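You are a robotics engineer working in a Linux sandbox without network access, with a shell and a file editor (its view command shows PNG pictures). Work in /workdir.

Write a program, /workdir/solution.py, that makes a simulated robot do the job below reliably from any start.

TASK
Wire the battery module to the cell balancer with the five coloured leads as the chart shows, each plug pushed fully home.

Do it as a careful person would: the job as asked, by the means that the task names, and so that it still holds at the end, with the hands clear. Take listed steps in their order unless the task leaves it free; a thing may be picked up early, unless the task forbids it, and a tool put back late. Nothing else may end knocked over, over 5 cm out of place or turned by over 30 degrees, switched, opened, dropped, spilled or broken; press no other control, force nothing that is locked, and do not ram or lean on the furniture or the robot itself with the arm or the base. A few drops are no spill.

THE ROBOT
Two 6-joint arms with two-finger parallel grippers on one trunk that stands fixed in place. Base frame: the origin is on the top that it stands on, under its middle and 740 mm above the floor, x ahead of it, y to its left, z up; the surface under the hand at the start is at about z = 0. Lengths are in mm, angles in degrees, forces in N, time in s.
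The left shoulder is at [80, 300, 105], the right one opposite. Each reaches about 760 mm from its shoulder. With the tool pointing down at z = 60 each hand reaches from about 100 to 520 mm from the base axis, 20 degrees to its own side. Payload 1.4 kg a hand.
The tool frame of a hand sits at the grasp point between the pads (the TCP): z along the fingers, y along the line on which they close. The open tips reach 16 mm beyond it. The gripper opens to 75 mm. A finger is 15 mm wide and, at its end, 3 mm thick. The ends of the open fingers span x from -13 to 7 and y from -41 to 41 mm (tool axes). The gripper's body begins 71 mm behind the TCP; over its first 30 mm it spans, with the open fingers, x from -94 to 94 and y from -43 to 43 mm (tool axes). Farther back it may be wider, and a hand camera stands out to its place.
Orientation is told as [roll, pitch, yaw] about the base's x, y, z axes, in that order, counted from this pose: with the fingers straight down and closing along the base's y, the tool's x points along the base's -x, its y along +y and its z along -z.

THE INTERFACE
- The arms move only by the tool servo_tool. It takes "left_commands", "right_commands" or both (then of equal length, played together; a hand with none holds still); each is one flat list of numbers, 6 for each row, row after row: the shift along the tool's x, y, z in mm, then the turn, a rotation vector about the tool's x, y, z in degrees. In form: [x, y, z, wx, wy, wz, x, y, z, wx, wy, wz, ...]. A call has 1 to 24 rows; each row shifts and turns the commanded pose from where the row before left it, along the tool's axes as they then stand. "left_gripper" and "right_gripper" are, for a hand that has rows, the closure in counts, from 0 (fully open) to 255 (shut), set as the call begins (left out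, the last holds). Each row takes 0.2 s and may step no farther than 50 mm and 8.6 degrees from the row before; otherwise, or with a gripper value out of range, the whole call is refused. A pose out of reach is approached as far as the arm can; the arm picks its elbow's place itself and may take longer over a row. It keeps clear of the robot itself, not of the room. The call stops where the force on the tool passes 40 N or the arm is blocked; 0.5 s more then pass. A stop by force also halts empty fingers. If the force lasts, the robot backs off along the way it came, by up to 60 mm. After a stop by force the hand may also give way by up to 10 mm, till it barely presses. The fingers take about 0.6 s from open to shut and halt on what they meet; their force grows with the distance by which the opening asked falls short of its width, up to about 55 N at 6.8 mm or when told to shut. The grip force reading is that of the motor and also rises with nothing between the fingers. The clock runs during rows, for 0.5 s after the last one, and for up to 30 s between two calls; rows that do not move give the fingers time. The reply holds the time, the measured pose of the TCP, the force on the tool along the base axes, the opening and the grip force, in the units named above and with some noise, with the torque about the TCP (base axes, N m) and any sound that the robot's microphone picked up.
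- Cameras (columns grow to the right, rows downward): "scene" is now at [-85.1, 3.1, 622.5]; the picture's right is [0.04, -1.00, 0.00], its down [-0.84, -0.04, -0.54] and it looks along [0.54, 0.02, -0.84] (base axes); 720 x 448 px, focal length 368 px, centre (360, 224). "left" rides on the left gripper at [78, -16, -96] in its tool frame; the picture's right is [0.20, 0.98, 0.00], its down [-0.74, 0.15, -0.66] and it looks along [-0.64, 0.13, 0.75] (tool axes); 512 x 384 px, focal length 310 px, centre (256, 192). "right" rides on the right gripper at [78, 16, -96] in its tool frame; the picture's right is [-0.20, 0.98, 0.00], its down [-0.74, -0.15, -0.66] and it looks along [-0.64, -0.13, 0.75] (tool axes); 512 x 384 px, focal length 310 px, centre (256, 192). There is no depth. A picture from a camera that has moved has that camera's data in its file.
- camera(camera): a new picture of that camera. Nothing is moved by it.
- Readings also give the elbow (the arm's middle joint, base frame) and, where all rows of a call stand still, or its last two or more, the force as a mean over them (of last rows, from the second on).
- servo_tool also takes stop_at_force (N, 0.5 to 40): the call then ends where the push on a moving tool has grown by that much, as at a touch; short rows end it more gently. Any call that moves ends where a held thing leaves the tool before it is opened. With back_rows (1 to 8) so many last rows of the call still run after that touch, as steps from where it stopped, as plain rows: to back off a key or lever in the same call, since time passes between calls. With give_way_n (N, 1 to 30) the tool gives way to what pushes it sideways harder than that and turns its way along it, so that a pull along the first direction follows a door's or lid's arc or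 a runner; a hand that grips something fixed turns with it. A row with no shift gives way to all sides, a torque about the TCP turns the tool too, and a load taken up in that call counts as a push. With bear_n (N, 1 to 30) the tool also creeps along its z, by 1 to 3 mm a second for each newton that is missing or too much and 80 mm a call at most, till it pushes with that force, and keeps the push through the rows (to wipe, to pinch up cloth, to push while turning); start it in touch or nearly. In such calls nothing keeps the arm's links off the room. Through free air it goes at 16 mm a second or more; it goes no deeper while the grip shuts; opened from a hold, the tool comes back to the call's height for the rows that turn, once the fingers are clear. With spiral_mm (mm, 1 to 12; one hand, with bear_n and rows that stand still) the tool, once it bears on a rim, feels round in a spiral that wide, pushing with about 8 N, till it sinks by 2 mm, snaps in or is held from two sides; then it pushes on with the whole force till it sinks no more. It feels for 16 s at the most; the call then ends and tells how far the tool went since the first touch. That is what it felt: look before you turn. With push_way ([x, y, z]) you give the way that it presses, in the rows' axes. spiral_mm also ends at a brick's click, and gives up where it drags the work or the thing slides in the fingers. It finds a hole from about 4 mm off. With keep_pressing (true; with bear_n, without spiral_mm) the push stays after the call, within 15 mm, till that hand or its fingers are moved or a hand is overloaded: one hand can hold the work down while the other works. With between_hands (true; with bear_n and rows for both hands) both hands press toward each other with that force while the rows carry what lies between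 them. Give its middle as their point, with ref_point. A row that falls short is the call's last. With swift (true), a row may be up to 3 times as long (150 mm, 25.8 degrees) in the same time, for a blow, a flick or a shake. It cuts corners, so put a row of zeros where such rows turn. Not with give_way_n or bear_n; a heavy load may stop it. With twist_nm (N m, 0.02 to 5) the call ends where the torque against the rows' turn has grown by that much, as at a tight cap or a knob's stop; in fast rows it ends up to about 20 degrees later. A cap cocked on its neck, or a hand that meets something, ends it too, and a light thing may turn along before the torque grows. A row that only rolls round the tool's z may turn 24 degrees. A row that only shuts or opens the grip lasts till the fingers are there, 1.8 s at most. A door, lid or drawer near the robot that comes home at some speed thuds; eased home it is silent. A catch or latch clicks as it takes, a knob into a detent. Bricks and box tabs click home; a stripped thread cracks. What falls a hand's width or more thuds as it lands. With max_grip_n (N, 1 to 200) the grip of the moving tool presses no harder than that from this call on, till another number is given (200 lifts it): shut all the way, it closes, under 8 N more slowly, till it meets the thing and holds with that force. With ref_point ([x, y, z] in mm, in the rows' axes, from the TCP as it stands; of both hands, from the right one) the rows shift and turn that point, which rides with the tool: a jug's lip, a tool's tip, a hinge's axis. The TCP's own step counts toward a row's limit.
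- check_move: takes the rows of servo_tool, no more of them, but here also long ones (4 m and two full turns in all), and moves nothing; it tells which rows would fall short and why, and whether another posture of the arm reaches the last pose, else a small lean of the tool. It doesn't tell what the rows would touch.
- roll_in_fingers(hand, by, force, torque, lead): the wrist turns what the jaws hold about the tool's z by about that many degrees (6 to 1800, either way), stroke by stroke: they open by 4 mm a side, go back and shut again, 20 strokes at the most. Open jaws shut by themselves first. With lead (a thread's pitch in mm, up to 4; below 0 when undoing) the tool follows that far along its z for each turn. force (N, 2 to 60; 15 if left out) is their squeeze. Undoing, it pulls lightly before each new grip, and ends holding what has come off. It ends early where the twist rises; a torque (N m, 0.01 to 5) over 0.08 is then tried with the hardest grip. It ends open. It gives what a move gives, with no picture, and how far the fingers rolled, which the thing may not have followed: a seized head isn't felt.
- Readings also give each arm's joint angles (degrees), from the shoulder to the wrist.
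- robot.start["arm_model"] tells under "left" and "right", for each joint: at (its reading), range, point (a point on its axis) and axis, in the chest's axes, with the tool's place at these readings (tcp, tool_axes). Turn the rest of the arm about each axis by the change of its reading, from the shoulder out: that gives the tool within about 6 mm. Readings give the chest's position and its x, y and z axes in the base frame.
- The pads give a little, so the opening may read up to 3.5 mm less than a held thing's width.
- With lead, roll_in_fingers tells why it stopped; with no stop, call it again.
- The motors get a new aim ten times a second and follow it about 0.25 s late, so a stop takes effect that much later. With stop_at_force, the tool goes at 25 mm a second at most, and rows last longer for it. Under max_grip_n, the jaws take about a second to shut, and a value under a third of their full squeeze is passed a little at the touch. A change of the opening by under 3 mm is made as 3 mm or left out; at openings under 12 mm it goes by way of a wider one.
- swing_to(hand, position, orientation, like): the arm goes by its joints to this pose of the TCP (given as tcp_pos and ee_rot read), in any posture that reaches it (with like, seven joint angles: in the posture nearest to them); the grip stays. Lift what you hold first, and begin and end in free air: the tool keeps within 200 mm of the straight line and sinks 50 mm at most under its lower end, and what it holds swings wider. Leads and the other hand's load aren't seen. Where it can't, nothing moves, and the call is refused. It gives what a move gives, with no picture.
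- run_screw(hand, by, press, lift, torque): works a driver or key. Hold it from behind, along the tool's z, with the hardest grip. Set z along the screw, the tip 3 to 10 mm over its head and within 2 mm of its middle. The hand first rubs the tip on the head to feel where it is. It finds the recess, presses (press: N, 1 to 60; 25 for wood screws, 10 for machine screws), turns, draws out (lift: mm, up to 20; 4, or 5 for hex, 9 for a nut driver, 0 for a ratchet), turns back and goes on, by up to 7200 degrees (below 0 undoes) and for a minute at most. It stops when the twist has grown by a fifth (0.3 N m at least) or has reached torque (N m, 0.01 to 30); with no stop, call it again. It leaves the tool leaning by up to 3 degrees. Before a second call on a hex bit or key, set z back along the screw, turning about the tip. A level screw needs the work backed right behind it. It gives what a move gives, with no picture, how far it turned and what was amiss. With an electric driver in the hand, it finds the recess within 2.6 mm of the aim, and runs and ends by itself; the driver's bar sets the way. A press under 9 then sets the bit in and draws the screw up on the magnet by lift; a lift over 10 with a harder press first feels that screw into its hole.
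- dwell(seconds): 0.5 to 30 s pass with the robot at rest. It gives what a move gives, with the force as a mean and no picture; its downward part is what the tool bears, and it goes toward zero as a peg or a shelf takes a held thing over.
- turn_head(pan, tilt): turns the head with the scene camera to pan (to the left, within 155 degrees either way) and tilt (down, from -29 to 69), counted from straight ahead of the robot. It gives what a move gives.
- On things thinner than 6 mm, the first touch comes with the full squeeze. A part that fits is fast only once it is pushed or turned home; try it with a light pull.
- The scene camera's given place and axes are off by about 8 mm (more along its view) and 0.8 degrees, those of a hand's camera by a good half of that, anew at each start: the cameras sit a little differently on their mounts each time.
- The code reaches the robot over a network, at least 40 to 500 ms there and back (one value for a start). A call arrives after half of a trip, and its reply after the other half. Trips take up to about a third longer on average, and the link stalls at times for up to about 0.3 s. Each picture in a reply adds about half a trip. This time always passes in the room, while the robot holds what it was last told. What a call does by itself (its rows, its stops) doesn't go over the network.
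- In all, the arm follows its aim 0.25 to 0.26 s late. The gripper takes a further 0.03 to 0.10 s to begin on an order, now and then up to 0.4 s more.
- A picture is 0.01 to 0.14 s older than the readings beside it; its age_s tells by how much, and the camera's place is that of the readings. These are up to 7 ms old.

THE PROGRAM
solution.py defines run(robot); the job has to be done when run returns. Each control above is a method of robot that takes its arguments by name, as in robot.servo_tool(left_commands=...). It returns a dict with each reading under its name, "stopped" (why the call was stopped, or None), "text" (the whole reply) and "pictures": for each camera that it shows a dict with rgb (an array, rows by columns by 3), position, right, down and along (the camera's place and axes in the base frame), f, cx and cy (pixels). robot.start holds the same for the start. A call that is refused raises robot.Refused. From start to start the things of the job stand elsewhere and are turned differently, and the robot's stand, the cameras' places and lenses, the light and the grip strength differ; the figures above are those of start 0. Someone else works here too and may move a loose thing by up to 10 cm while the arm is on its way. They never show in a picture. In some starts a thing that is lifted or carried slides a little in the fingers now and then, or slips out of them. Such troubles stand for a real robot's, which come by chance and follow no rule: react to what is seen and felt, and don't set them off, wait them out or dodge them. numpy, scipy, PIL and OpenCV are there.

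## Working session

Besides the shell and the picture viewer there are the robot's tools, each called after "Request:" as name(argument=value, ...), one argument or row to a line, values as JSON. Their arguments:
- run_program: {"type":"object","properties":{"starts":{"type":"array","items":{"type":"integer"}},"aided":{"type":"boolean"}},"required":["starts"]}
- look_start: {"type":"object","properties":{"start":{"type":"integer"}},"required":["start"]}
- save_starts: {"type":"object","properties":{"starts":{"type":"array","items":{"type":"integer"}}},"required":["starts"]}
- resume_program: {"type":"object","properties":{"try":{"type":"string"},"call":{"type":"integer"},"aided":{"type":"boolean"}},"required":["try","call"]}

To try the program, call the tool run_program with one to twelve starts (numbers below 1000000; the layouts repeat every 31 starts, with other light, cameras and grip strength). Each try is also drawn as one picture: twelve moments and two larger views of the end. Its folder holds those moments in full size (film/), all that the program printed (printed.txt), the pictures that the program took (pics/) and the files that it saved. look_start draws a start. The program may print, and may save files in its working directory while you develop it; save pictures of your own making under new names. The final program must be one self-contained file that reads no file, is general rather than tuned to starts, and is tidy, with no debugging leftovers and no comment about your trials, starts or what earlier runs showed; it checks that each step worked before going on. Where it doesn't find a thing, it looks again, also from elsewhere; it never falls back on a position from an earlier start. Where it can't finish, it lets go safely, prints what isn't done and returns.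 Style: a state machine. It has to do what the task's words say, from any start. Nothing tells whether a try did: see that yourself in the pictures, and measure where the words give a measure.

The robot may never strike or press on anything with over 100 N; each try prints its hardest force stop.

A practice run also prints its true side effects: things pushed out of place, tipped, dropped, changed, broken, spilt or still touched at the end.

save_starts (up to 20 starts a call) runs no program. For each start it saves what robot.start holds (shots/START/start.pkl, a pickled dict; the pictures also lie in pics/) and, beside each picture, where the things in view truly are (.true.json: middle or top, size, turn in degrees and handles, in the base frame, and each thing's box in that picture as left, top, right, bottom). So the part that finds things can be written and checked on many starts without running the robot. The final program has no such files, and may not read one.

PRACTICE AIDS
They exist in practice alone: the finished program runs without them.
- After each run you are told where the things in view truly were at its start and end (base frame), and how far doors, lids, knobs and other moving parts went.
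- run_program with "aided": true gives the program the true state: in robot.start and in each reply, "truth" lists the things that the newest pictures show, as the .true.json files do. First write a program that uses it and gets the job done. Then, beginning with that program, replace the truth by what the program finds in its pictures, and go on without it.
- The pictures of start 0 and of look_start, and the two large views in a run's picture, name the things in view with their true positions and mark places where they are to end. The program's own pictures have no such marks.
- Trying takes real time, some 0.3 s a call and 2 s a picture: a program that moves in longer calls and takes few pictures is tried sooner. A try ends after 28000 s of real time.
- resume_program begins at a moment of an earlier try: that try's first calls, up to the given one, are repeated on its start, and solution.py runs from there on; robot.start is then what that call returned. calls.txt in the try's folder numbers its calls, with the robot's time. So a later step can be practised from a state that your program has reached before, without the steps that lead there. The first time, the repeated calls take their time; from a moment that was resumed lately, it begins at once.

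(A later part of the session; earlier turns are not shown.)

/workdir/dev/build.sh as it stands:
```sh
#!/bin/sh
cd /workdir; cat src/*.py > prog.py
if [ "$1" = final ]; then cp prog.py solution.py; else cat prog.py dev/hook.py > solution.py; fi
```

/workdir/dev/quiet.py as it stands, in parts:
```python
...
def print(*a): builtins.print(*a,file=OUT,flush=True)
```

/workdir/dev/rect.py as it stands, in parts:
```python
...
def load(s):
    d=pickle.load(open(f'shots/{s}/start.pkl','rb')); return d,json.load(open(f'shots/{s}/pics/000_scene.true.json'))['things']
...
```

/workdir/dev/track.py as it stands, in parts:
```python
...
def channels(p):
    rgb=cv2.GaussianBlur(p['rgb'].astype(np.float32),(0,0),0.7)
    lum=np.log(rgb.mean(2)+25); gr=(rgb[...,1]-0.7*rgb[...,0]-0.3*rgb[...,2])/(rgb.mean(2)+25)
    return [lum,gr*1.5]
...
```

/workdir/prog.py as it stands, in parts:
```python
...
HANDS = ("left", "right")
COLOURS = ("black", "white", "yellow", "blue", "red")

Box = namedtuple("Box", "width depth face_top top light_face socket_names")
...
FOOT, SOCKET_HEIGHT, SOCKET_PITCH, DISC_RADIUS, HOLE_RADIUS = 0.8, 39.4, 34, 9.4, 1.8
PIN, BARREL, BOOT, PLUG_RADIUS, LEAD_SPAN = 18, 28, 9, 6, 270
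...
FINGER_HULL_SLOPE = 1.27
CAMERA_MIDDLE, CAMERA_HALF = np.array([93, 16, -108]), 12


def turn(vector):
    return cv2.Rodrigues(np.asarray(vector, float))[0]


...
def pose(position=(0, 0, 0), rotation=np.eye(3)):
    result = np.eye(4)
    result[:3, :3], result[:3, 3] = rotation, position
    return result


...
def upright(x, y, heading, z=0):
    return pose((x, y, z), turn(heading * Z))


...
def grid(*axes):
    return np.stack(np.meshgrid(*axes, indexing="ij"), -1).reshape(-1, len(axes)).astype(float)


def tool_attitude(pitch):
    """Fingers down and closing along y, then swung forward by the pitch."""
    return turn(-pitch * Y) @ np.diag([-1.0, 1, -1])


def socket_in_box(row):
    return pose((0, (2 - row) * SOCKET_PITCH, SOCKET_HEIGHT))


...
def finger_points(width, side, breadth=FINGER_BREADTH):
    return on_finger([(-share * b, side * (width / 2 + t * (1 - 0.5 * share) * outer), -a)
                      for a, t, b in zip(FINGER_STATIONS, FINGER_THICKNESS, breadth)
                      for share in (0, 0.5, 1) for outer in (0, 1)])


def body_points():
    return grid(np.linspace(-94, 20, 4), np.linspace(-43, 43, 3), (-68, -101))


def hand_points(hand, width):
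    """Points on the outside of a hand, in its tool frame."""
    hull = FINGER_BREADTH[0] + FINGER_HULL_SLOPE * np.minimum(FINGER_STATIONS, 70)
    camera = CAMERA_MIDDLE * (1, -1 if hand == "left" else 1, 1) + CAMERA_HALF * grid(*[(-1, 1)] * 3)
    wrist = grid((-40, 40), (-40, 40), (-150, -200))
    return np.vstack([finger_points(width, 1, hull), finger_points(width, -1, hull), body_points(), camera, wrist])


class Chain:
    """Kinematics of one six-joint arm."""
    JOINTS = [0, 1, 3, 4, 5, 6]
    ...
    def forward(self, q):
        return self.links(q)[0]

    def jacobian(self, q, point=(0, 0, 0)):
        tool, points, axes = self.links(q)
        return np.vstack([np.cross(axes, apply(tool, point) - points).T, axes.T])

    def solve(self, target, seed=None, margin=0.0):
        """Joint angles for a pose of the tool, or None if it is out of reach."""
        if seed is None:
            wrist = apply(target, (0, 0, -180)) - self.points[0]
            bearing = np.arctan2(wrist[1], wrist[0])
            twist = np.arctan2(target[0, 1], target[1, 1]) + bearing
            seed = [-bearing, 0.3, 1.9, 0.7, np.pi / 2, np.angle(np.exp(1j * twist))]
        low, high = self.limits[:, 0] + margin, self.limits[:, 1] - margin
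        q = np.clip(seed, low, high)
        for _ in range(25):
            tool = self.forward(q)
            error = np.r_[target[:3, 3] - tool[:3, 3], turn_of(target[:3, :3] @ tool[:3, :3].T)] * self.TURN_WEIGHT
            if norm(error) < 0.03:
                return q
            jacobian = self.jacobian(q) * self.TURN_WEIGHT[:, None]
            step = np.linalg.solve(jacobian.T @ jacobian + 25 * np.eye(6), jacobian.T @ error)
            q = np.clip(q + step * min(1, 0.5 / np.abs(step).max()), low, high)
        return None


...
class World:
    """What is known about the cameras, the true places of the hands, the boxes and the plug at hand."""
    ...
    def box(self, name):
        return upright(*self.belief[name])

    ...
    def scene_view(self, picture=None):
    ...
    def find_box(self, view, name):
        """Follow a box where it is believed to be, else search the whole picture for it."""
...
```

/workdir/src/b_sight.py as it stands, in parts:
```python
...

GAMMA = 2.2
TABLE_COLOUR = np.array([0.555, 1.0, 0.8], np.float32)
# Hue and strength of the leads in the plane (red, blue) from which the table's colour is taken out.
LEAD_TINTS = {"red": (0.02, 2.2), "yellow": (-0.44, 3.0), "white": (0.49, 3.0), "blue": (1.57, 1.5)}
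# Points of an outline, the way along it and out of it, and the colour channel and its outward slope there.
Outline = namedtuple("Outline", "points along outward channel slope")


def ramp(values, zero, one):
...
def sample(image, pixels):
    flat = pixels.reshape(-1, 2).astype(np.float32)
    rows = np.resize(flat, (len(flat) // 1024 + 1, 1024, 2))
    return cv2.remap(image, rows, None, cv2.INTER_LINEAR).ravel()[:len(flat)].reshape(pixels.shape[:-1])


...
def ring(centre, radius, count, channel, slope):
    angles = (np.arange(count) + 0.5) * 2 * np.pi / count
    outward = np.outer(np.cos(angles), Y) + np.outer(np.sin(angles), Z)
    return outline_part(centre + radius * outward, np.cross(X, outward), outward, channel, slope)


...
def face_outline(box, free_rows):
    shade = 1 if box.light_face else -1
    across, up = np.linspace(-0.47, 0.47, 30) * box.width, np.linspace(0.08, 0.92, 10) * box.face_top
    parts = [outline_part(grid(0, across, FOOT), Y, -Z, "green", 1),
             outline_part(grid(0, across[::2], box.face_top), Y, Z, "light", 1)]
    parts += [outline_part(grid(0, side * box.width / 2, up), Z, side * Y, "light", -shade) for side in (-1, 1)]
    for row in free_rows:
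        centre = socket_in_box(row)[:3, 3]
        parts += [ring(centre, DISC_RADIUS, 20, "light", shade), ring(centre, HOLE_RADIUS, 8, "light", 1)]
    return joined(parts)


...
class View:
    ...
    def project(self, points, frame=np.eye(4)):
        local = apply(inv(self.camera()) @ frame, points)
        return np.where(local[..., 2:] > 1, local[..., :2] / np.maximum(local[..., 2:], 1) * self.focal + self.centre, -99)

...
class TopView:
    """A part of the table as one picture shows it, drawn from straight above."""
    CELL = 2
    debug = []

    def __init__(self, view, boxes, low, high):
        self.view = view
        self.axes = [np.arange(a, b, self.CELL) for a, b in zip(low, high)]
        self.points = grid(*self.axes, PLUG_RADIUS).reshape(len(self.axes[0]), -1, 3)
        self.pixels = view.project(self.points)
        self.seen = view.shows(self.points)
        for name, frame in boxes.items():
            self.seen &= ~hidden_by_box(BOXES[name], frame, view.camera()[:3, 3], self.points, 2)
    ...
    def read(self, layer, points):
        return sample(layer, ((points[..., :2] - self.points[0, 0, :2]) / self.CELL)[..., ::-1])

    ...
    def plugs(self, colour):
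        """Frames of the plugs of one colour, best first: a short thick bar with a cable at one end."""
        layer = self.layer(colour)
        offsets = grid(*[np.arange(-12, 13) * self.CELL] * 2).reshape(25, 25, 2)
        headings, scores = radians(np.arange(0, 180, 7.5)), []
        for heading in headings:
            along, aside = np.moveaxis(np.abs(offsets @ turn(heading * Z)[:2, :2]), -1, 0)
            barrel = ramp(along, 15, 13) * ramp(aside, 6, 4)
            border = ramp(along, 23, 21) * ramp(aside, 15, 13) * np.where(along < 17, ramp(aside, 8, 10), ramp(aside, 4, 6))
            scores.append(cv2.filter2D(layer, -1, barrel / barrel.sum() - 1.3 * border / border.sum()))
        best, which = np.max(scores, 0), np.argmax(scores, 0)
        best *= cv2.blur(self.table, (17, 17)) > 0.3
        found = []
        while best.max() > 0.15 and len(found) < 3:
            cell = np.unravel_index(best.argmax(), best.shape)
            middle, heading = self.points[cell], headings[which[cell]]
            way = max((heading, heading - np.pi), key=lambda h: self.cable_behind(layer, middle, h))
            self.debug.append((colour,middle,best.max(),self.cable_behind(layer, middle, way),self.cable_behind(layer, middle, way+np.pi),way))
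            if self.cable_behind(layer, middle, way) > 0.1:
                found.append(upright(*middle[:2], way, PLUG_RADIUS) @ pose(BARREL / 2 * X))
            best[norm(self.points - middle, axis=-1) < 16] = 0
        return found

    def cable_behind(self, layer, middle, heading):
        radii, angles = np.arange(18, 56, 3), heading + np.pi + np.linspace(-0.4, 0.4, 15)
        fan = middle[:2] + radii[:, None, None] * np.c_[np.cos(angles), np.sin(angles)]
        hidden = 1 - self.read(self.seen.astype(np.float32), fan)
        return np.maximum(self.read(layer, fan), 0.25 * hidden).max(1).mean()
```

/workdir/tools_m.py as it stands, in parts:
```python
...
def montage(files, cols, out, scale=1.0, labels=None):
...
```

```bash
cd /workdir && python3 - <<'E'
import re
p='src/a_geometry.py'; s=open(p).read()
s=s.replace('''def body_points():
    return grid(np.linspace(-94, 20, 4), np.linspace(-43, 43, 3), (-68, -101))
''','''def body_points():
    return grid(np.linspace(-94, 20, 9), np.linspace(-43, 43, 7), (-68, -101))


def plug_points(front=PIN):
    return grid((front, -BARREL - BOOT), (-PLUG_RADIUS, PLUG_RADIUS), (-PLUG_RADIUS, PLUG_RADIUS))


def grip_on_plug(pitch, lean=0.0, width=2 * PLUG_RADIUS):
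    """The tool in the frame of a lying plug: the fingertips beside the barrel and down on the table."""
    attitude, up = turn(lean * X) @ tool_attitude(pitch), turn(lean * X) @ Z
    tips = np.vstack([finger_points(width, side)[:6] for side in (-1, 1)]) @ attitude.T
    return pose((GRIP_PLACE - tips[:, 0].mean()) * X - (PLUG_RADIUS + tips[:, 2].min()) / up[2] * up, attitude)
''')
s=s.replace('''CAMERA_MIDDLE, CAMERA_HALF = np.array([93, 16, -108]), 12
''','''CAMERA_MIDDLE, CAMERA_HALF = np.array([93, 16, -108]), 12
GRIP_PLACE = -15
POSTS = np.array([(10, 0), (60, 300), (60, -300)])
POST_RADIUS = 55
''')
s=s.replace('''    def solve(self, target, seed=None, margin=0.0):
        """Joint angles for a pose of the tool, or None if it is out of reach."""''','''    def solve(self, target, seed=None, margin=0.0, offset=0.0):
        """Joint angles which, with the offset added, give a pose of the tool; None if it is out of reach."""''')
s=s.replace('''            tool = self.forward(q)
            error''','''            tool = self.forward(q + offset)
            error''')
s=s.replace("jacobian = self.jacobian(q) * self.TURN_WEIGHT","jacobian = self.jacobian(q + offset) * self.TURN_WEIGHT")
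open(p,'w').write(s)

p='src/b_sight.py'; s=open(p).read()
s=s.replace("    debug = []\n","")
a=s.index("        found = []\n        while best.max()"); b=s.index("    def cable_behind")
s=s[:a]+'''        found = []
        while best.max() > 0.55 and len(found) < 4:
            cell = np.unravel_index(best.argmax(), best.shape)
            middle, heading = self.points[cell], headings[which[cell]]
            (ahead, _), (behind, way) = sorted((self.cable_behind(layer, middle, h), h) for h in (heading, heading - np.pi))
            merit = best[cell] + 0.5 * min(behind - ahead, 0.4) - 0.2
            if behind > 0.15 and merit > 0.5:
                found.append(Sighting(merit, upright(*middle[:2], way, PLUG_RADIUS) @ pose(BARREL / 2 * X)))
            along, aside = np.moveaxis(np.abs((self.points - middle) @ turn(heading * Z))[..., :2], -1, 0)
            best[(along < 30) & (aside < 10)] = 0
        return sorted(found, key=lambda sighting: -sighting.merit)

'''+s[b:]
s=s.replace('''"""Frames of the plugs of one colour, best first: a short''','''"""The plugs of one colour, best first: each a short''')
s=s.replace('''Outline = namedtuple("Outline", "points along outward channel slope")
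''','''Outline = namedtuple("Outline", "points along outward channel slope")
Sighting = namedtuple("Sighting", "merit frame")
''')
s=s.replace('''    for row in free_rows:
        centre = socket_in_box(row)[:3, 3]
        parts += [ring(centre, DISC_RADIUS, 20, "light", shade), ring(centre, HOLE_RADIUS, 8, "light", 1)]
''','''    parts += [ring(socket_in_box(row)[:3, 3], DISC_RADIUS, 20, "light", shade) for row in ROWS]
    parts += [ring(socket_in_box(row)[:3, 3], HOLE_RADIUS, 8, "light", 1) for row in free_rows]
''')
s+='''

def read_chart(view, balancer):
    """The row of each colour on the chart behind the boxes, from the top; None if its bars can't be made out."""
    across, up = np.arange(-300, 500, 2), np.arange(380, 60, -1)
    pixels = view.project(grid(CHART_BEHIND, across, up).reshape(len(across), len(up), 3), balancer)
    heights, columns = {}, []
    for colour in ("yellow", "blue", "red", "black"):
        strength = sample(view.channels[colour], pixels)
        bars = strength[:, 14:-14] - np.maximum(strength[:, :-28], strength[:, 28:])
        bars = cv2.erode(cv2.blur(bars, (3, 5)), np.ones((55, 1)))
        near = slice(None) if not columns else slice(max(columns[0] - 25, 0), columns[0] + 25)
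        column, heights[colour] = np.unravel_index(bars[near].argmax(), bars[near].shape)
        columns.append(column)
        if bars[near].max() < 0.12:
            return None
    pitch = np.diff(sorted(heights.values())).min()
    rows = {colour: (height - min(heights.values())) / max(pitch, 1) for colour, height in heights.items()}
    if pitch < 20 or any(abs(row - round(row)) > 0.35 or row > 4.5 for row in rows.values()):
        return None
    light = sample(view.channels["light"], pixels)[max(columns[0] - 20, 0):columns[0] + 20]
    lines = np.median(np.abs(np.diff(light, axis=1)), 0)[14:]
    rows = {colour: round(row) for colour, row in rows.items()}
    free = [row for row in range(max(rows.values()) - 4, 5) if row not in rows.values()]
    rows["white"] = max(free, key=lambda row: lines[np.abs(np.arange(len(lines)) - min(heights.values()) - row * pitch) < 8].sum())
    return {colour: row - min(rows.values()) for colour, row in rows.items()}

'''
s=s.replace("GAMMA = 2.2\n","GAMMA = 2.2\nCHART_BEHIND = 265\n")
open(p,'w').write(s)
p='src/a_geometry.py'; s=open(p).read()
s=s.replace('''COLOURS = ("black", "white", "yellow", "blue", "red")
''','''COLOURS = ("black", "red", "white", "yellow", "blue")
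ROWS = range(len(COLOURS))
''')
open(p,'w').write(s)
E
sh dev/build.sh; cat > dev/t_chart.py <<'E'
import sys,pickle,json,time; sys.path.insert(0,'.')
from prog import *; import prog
class R: pass
for s in range(40):
    r=R(); r.start=pickle.load(open(f'shots/{s}/start.pkl','rb')); w=World(r); v=w.scene_view(r.start['pictures']['scene']); ok=w.find_box(v,'balancer')
    top=v.project(np.array([(679,0,260.)]))
    print(s,ok,top.round(),read_chart(v,w.box('balancer')))
E
python3 dev/t_chart.py
```

```text
0 True [[380.  -7.]] None
1 True [[433.  59.]] None
2 True [[407.  70.]] None
3 True [[333. -19.]] None
4 True [[417. -23.]] None
5 True [[319.   8.]] None
6 True [[421.  64.]] None
7 True [[361.  35.]] None
8 True [[359.  33.]] None
9 True [[436.  54.]] None
10 True [[339.   9.]] None
11 True [[356.  35.]] None
12 True [[324.  33.]] None
13 True [[416.  27.]] None
14 True [[316.  25.]] None
15 True [[399. 111.]] None
16 True [[508.  21.]] None
17 True [[330.  91.]] None
18 True [[441.  85.]] None
19 True [[428.  65.]] None
20 True [[316.  25.]] None
21 True [[235. 101.]] None
22 True [[342.  -2.]] None
23 True [[313.  95.]] None
24 True [[439. 106.]] None
25 True [[356.  46.]] None
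26 True [[290.  61.]] None
27 True [[235.  29.]] None
28 True [[234.  38.]] None
29 True [[382.  30.]] None
30 True [[373.  87.]] None
31 True [[364.  66.]] None
32 True [[359.  -5.]] None
33 True [[326.  55.]] None
34 True [[394.  19.]] None
35 True [[415. 115.]] None
36 True [[316.  15.]] None
37 True [[371.   5.]] None
38 True [[409.  56.]] None
39 True [[356.  27.]] None
```

```bash
cd /workdir && cat > dev/t_chart2.py <<'E'
import sys,pickle,json,time; sys.path.insert(0,'.')
from prog import *; import prog; from tools_m import montage
class R: pass
ims=[]
for s in (15,21,1,29,4,9):
    r=R(); r.start=pickle.load(open(f'shots/{s}/start.pkl','rb')); w=World(r); v=w.scene_view(r.start['pictures']['scene']); ok=w.find_box(v,'balancer')
    across, up = np.arange(-300, 500, 2), np.arange(380, 60, -1)
    pixels = v.project(grid(CHART_BEHIND, across, up).reshape(len(across), len(up), 3), w.box('balancer'))
    rgb=r.start['pictures']['scene']['rgb']
    ims.append(np.dstack([sample(np.ascontiguousarray(rgb[...,k]),pixels).T[:,::-1] for k in (2,1,0)]))
    o=[]
    for colour in ("yellow", "blue", "red", "black"):
        strength = sample(v.channels[colour], pixels)
        bars = strength[:, 14:-14] - np.maximum(strength[:, :-28], strength[:, 28:])
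        bars = cv2.erode(cv2.blur(bars, (3, 5)), np.ones((55, 1)))
        o.append((colour,[int(a) for a in np.unravel_index(bars.argmax(), bars.shape)],round(float(bars.max()),2)))
    print(s,o)
montage(ims,3,'tmp/a.png',1.3)
E
python3 dev/t_chart2.py
```

```text
15 [('yellow', [275, 161], 0.14), ('blue', [276, 207], 0.06), ('red', [274, 161], 0.04), ('black', [257, 73], 0.24)]
21 [('yellow', [230, 137], 0.39), ('blue', [240, 179], 0.4), ('red', [228, 225], 0.4), ('black', [218, 226], 0.82)]
1 [('yellow', [166, 142], 0.51), ('blue', [183, 184], 0.53), ('red', [167, 231], 0.61), ('black', [169, 230], 1.09)]
29 [('yellow', [212, 140], 0.55), ('blue', [208, 186], 0.58), ('red', [211, 235], 0.66), ('black', [209, 235], 1.16)]
4 [('yellow', [238, 140], 0.53), ('blue', [242, 184], 0.58), ('red', [221, 228], 0.67), ('black', [252, 230], 1.14)]
9 [('yellow', [201, 138], 0.45), ('blue', [219, 180], 0.45), ('red', [211, 226], 0.47), ('black', [210, 226], 0.92)]
```

View /workdir/tmp/a.png

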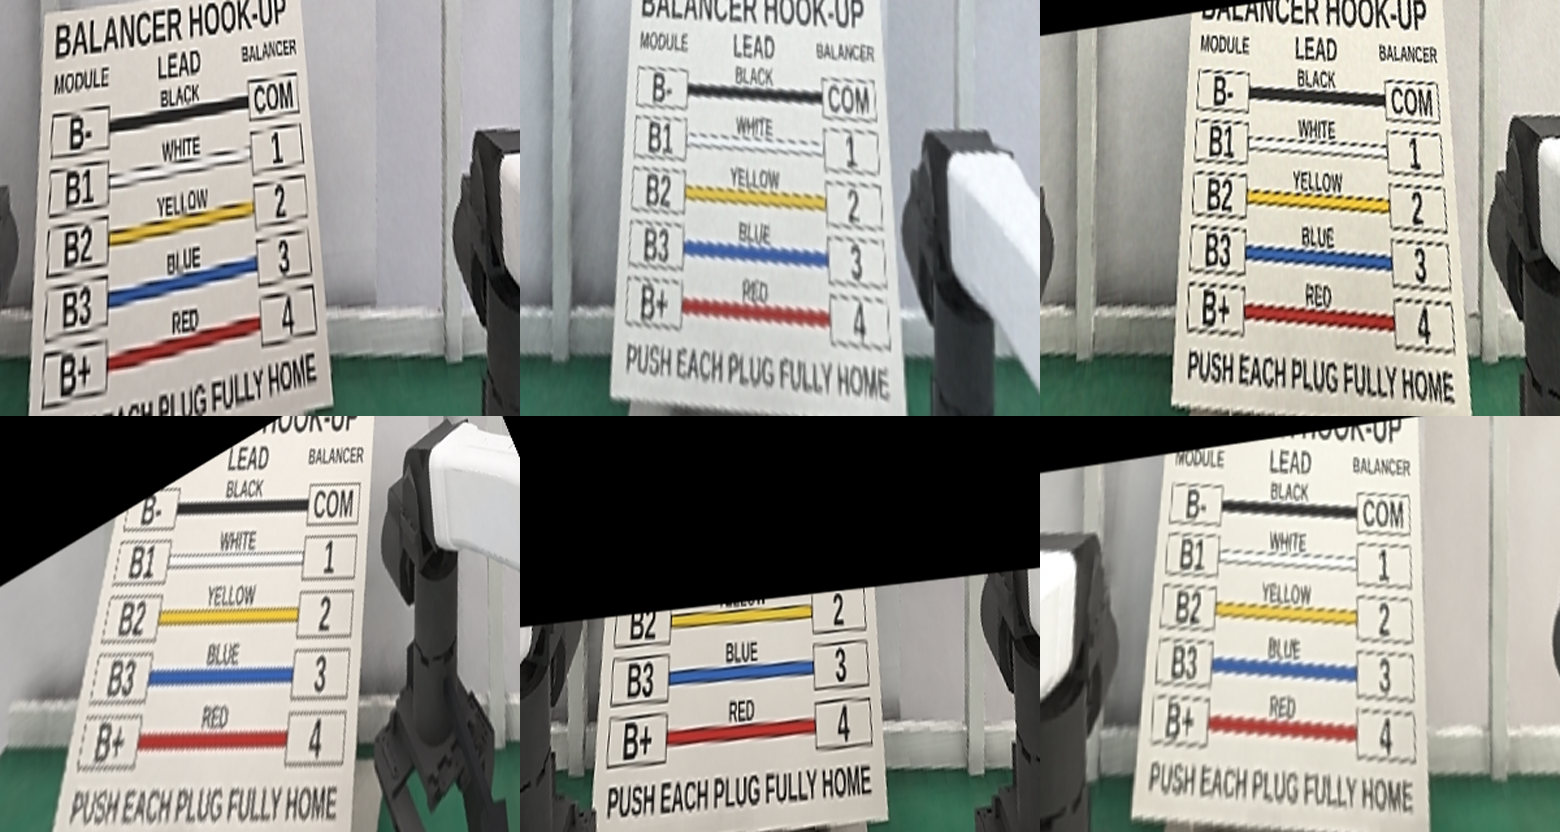

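```bash
cd /workdir && python3 - <<'E'
p='src/b_sight.py'; s=open(p).read()
a=s.index("def read_chart")
s=s[:a]+'''def read_chart(view, balancer):
    """The row of each colour on the chart behind the boxes, from the top; None if its bars can't be made out."""
    plane = grid(CHART_BEHIND, np.arange(-300, 500, 2), np.arange(400, 40, -1)).reshape(400, 360, 3)
    channels = {colour: view.channels[colour] for colour in ("yellow", "blue", "red")}
    channels["black"] = -0.5 * view.channels["light"] - 2 * np.maximum(np.max(list(channels.values()), 0), 0)

    def bars(channel, pixels):
        strength = sample(channel, pixels)
        above_ground = strength[:, 12:-12] - np.maximum(strength[:, :-24], strength[:, 24:])
        return cv2.erode(cv2.blur(above_ground, (3, 5)), np.ones((45, 1)))

    slanted = [view.project(plane + slope * (plane[..., 1:2] - 100) * Z, balancer) for slope in np.linspace(-0.2, 0.2, 9)]
    pixels = max(slanted, key=lambda pixels: sum(bars(channels[colour], pixels).max() for colour in ("yellow", "blue", "red")))
    column = bars(channels["yellow"], pixels).max(1).argmax()
    near = slice(max(column - 25, 0), column + 25)
    profiles = {colour: bars(channel, pixels)[near].max(0) for colour, channel in channels.items()}
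    top = min(profile.argmax() for profile in profiles.values())
    pitch = np.diff(sorted(profile.argmax() for profile in profiles.values())).min()
    places = {colour: (profile.argmax() - top) / max(pitch, 1) for colour, profile in profiles.items()}
    if min(map(max, profiles.values())) < 0.15 or any(abs(p - round(p)) > 0.4 or p > 4.5 for p in places.values()) or pitch < 20:
        return None
    rows = {colour: round(place) for colour, place in places.items()}
    borders = np.median(np.abs(np.diff(sample(view.channels["light"], pixels)[near], axis=1)), 0)[12:]
    free = [row for row in range(max(rows.values()) - 4, 5) if row not in rows.values()]
    rows["white"] = max(free, key=lambda row: borders[np.abs(np.arange(len(borders)) - top - row * pitch) < 8].sum())
    return {colour: row - min(rows.values()) for colour, row in rows.items()}


'''
open(p,'w').write(s)
E
sh dev/build.sh; python3 dev/t_chart.py
```

```text
0 True [[380.  -7.]] None
1 True [[433.  59.]] {'yellow': 2, 'blue': 3, 'red': 4, 'black': 0, 'white': 1}
2 True [[407.  70.]] {'yellow': 2, 'blue': 3, 'red': 4, 'black': 0, 'white': 1}
3 True [[333. -19.]] None
4 True [[417. -23.]] None
5 True [[319.   8.]] None
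6 True [[421.  64.]] {'yellow': 2, 'blue': 3, 'red': 4, 'black': 0, 'white': 1}
7 True [[361.  35.]] {'yellow': 2, 'blue': 3, 'red': 4, 'black': 0, 'white': 1}
8 True [[359.  33.]] {'yellow': 2, 'blue': 3, 'red': 4, 'black': 0, 'white': 1}
9 True [[436.  54.]] {'yellow': 2, 'blue': 3, 'red': 4, 'black': 0, 'white': 1}
10 True [[339.   9.]] None
11 True [[356.  35.]] {'yellow': 2, 'blue': 3, 'red': 4, 'black': 0, 'white': 1}
12 True [[324.  33.]] {'yellow': 2, 'blue': 3, 'red': 4, 'black': 0, 'white': 1}
13 True [[416.  27.]] None
14 True [[316.  25.]] None
15 True [[399. 111.]] {'yellow': 2, 'blue': 3, 'red': 4, 'black': 0, 'white': 1}
16 True [[508.  21.]] None
17 True [[330.  91.]] {'yellow': 2, 'blue': 3, 'red': 4, 'black': 0, 'white': 1}
18 True [[441.  85.]] {'yellow': 2, 'blue': 3, 'red': 4, 'black': 0, 'white': 1}
19 True [[428.  65.]] {'yellow': 2, 'blue': 3, 'red': 4, 'black': 0, 'white': 1}
20 True [[316.  25.]] {'yellow': 2, 'blue': 3, 'red': 4, 'black': 0, 'white': 1}
21 True [[235. 101.]] {'yellow': 2, 'blue': 3, 'red': 4, 'black': 0, 'white': 1}
22 True [[342.  -2.]] None
23 True [[313.  95.]] {'yellow': 2, 'blue': 3, 'red': 4, 'black': 0, 'white': 1}
24 True [[439. 106.]] {'yellow': 2, 'blue': 3, 'red': 4, 'black': 0, 'white': 1}
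25 True [[356.  46.]] {'yellow': 2, 'blue': 3, 'red': 4, 'black': 0, 'white': 1}
26 True [[290.  61.]] {'yellow': 2, 'blue': 3, 'red': 4, 'black': 0, 'white': 1}
27 True [[235.  29.]] None
28 True [[234.  38.]] None
29 True [[382.  30.]] {'yellow': 2, 'blue': 3, 'red': 4, 'black': 0, 'white': 1}
30 True [[373.  87.]] {'yellow': 2, 'blue': 3, 'red': 4, 'black': 0, 'white': 1}
31 True [[364.  66.]] {'yellow': 2, 'blue': 3, 'red': 4, 'black': 0, 'white': 1}
32 True [[359.  -5.]] None
33 True [[326.  55.]] {'yellow': 2, 'blue': 3, 'red': 4, 'black': 0, 'white': 1}
34 True [[394.  19.]] {'yellow': 0, 'blue': 1, 'red': 2, 'black': 4, 'white': 3}
35 True [[415. 115.]] {'yellow': 2, 'blue': 3, 'red': 4, 'black': 0, 'white': 1}
36 True [[316.  15.]] None
37 True [[371.   5.]] None
38 True [[409.  56.]] {'yellow': 2, 'blue': 3, 'red': 4, 'black': 0, 'white': 1}
39 True [[356.  27.]] {'yellow': 2, 'blue': 3, 'red': 4, 'black': 0, 'white': 1}
```

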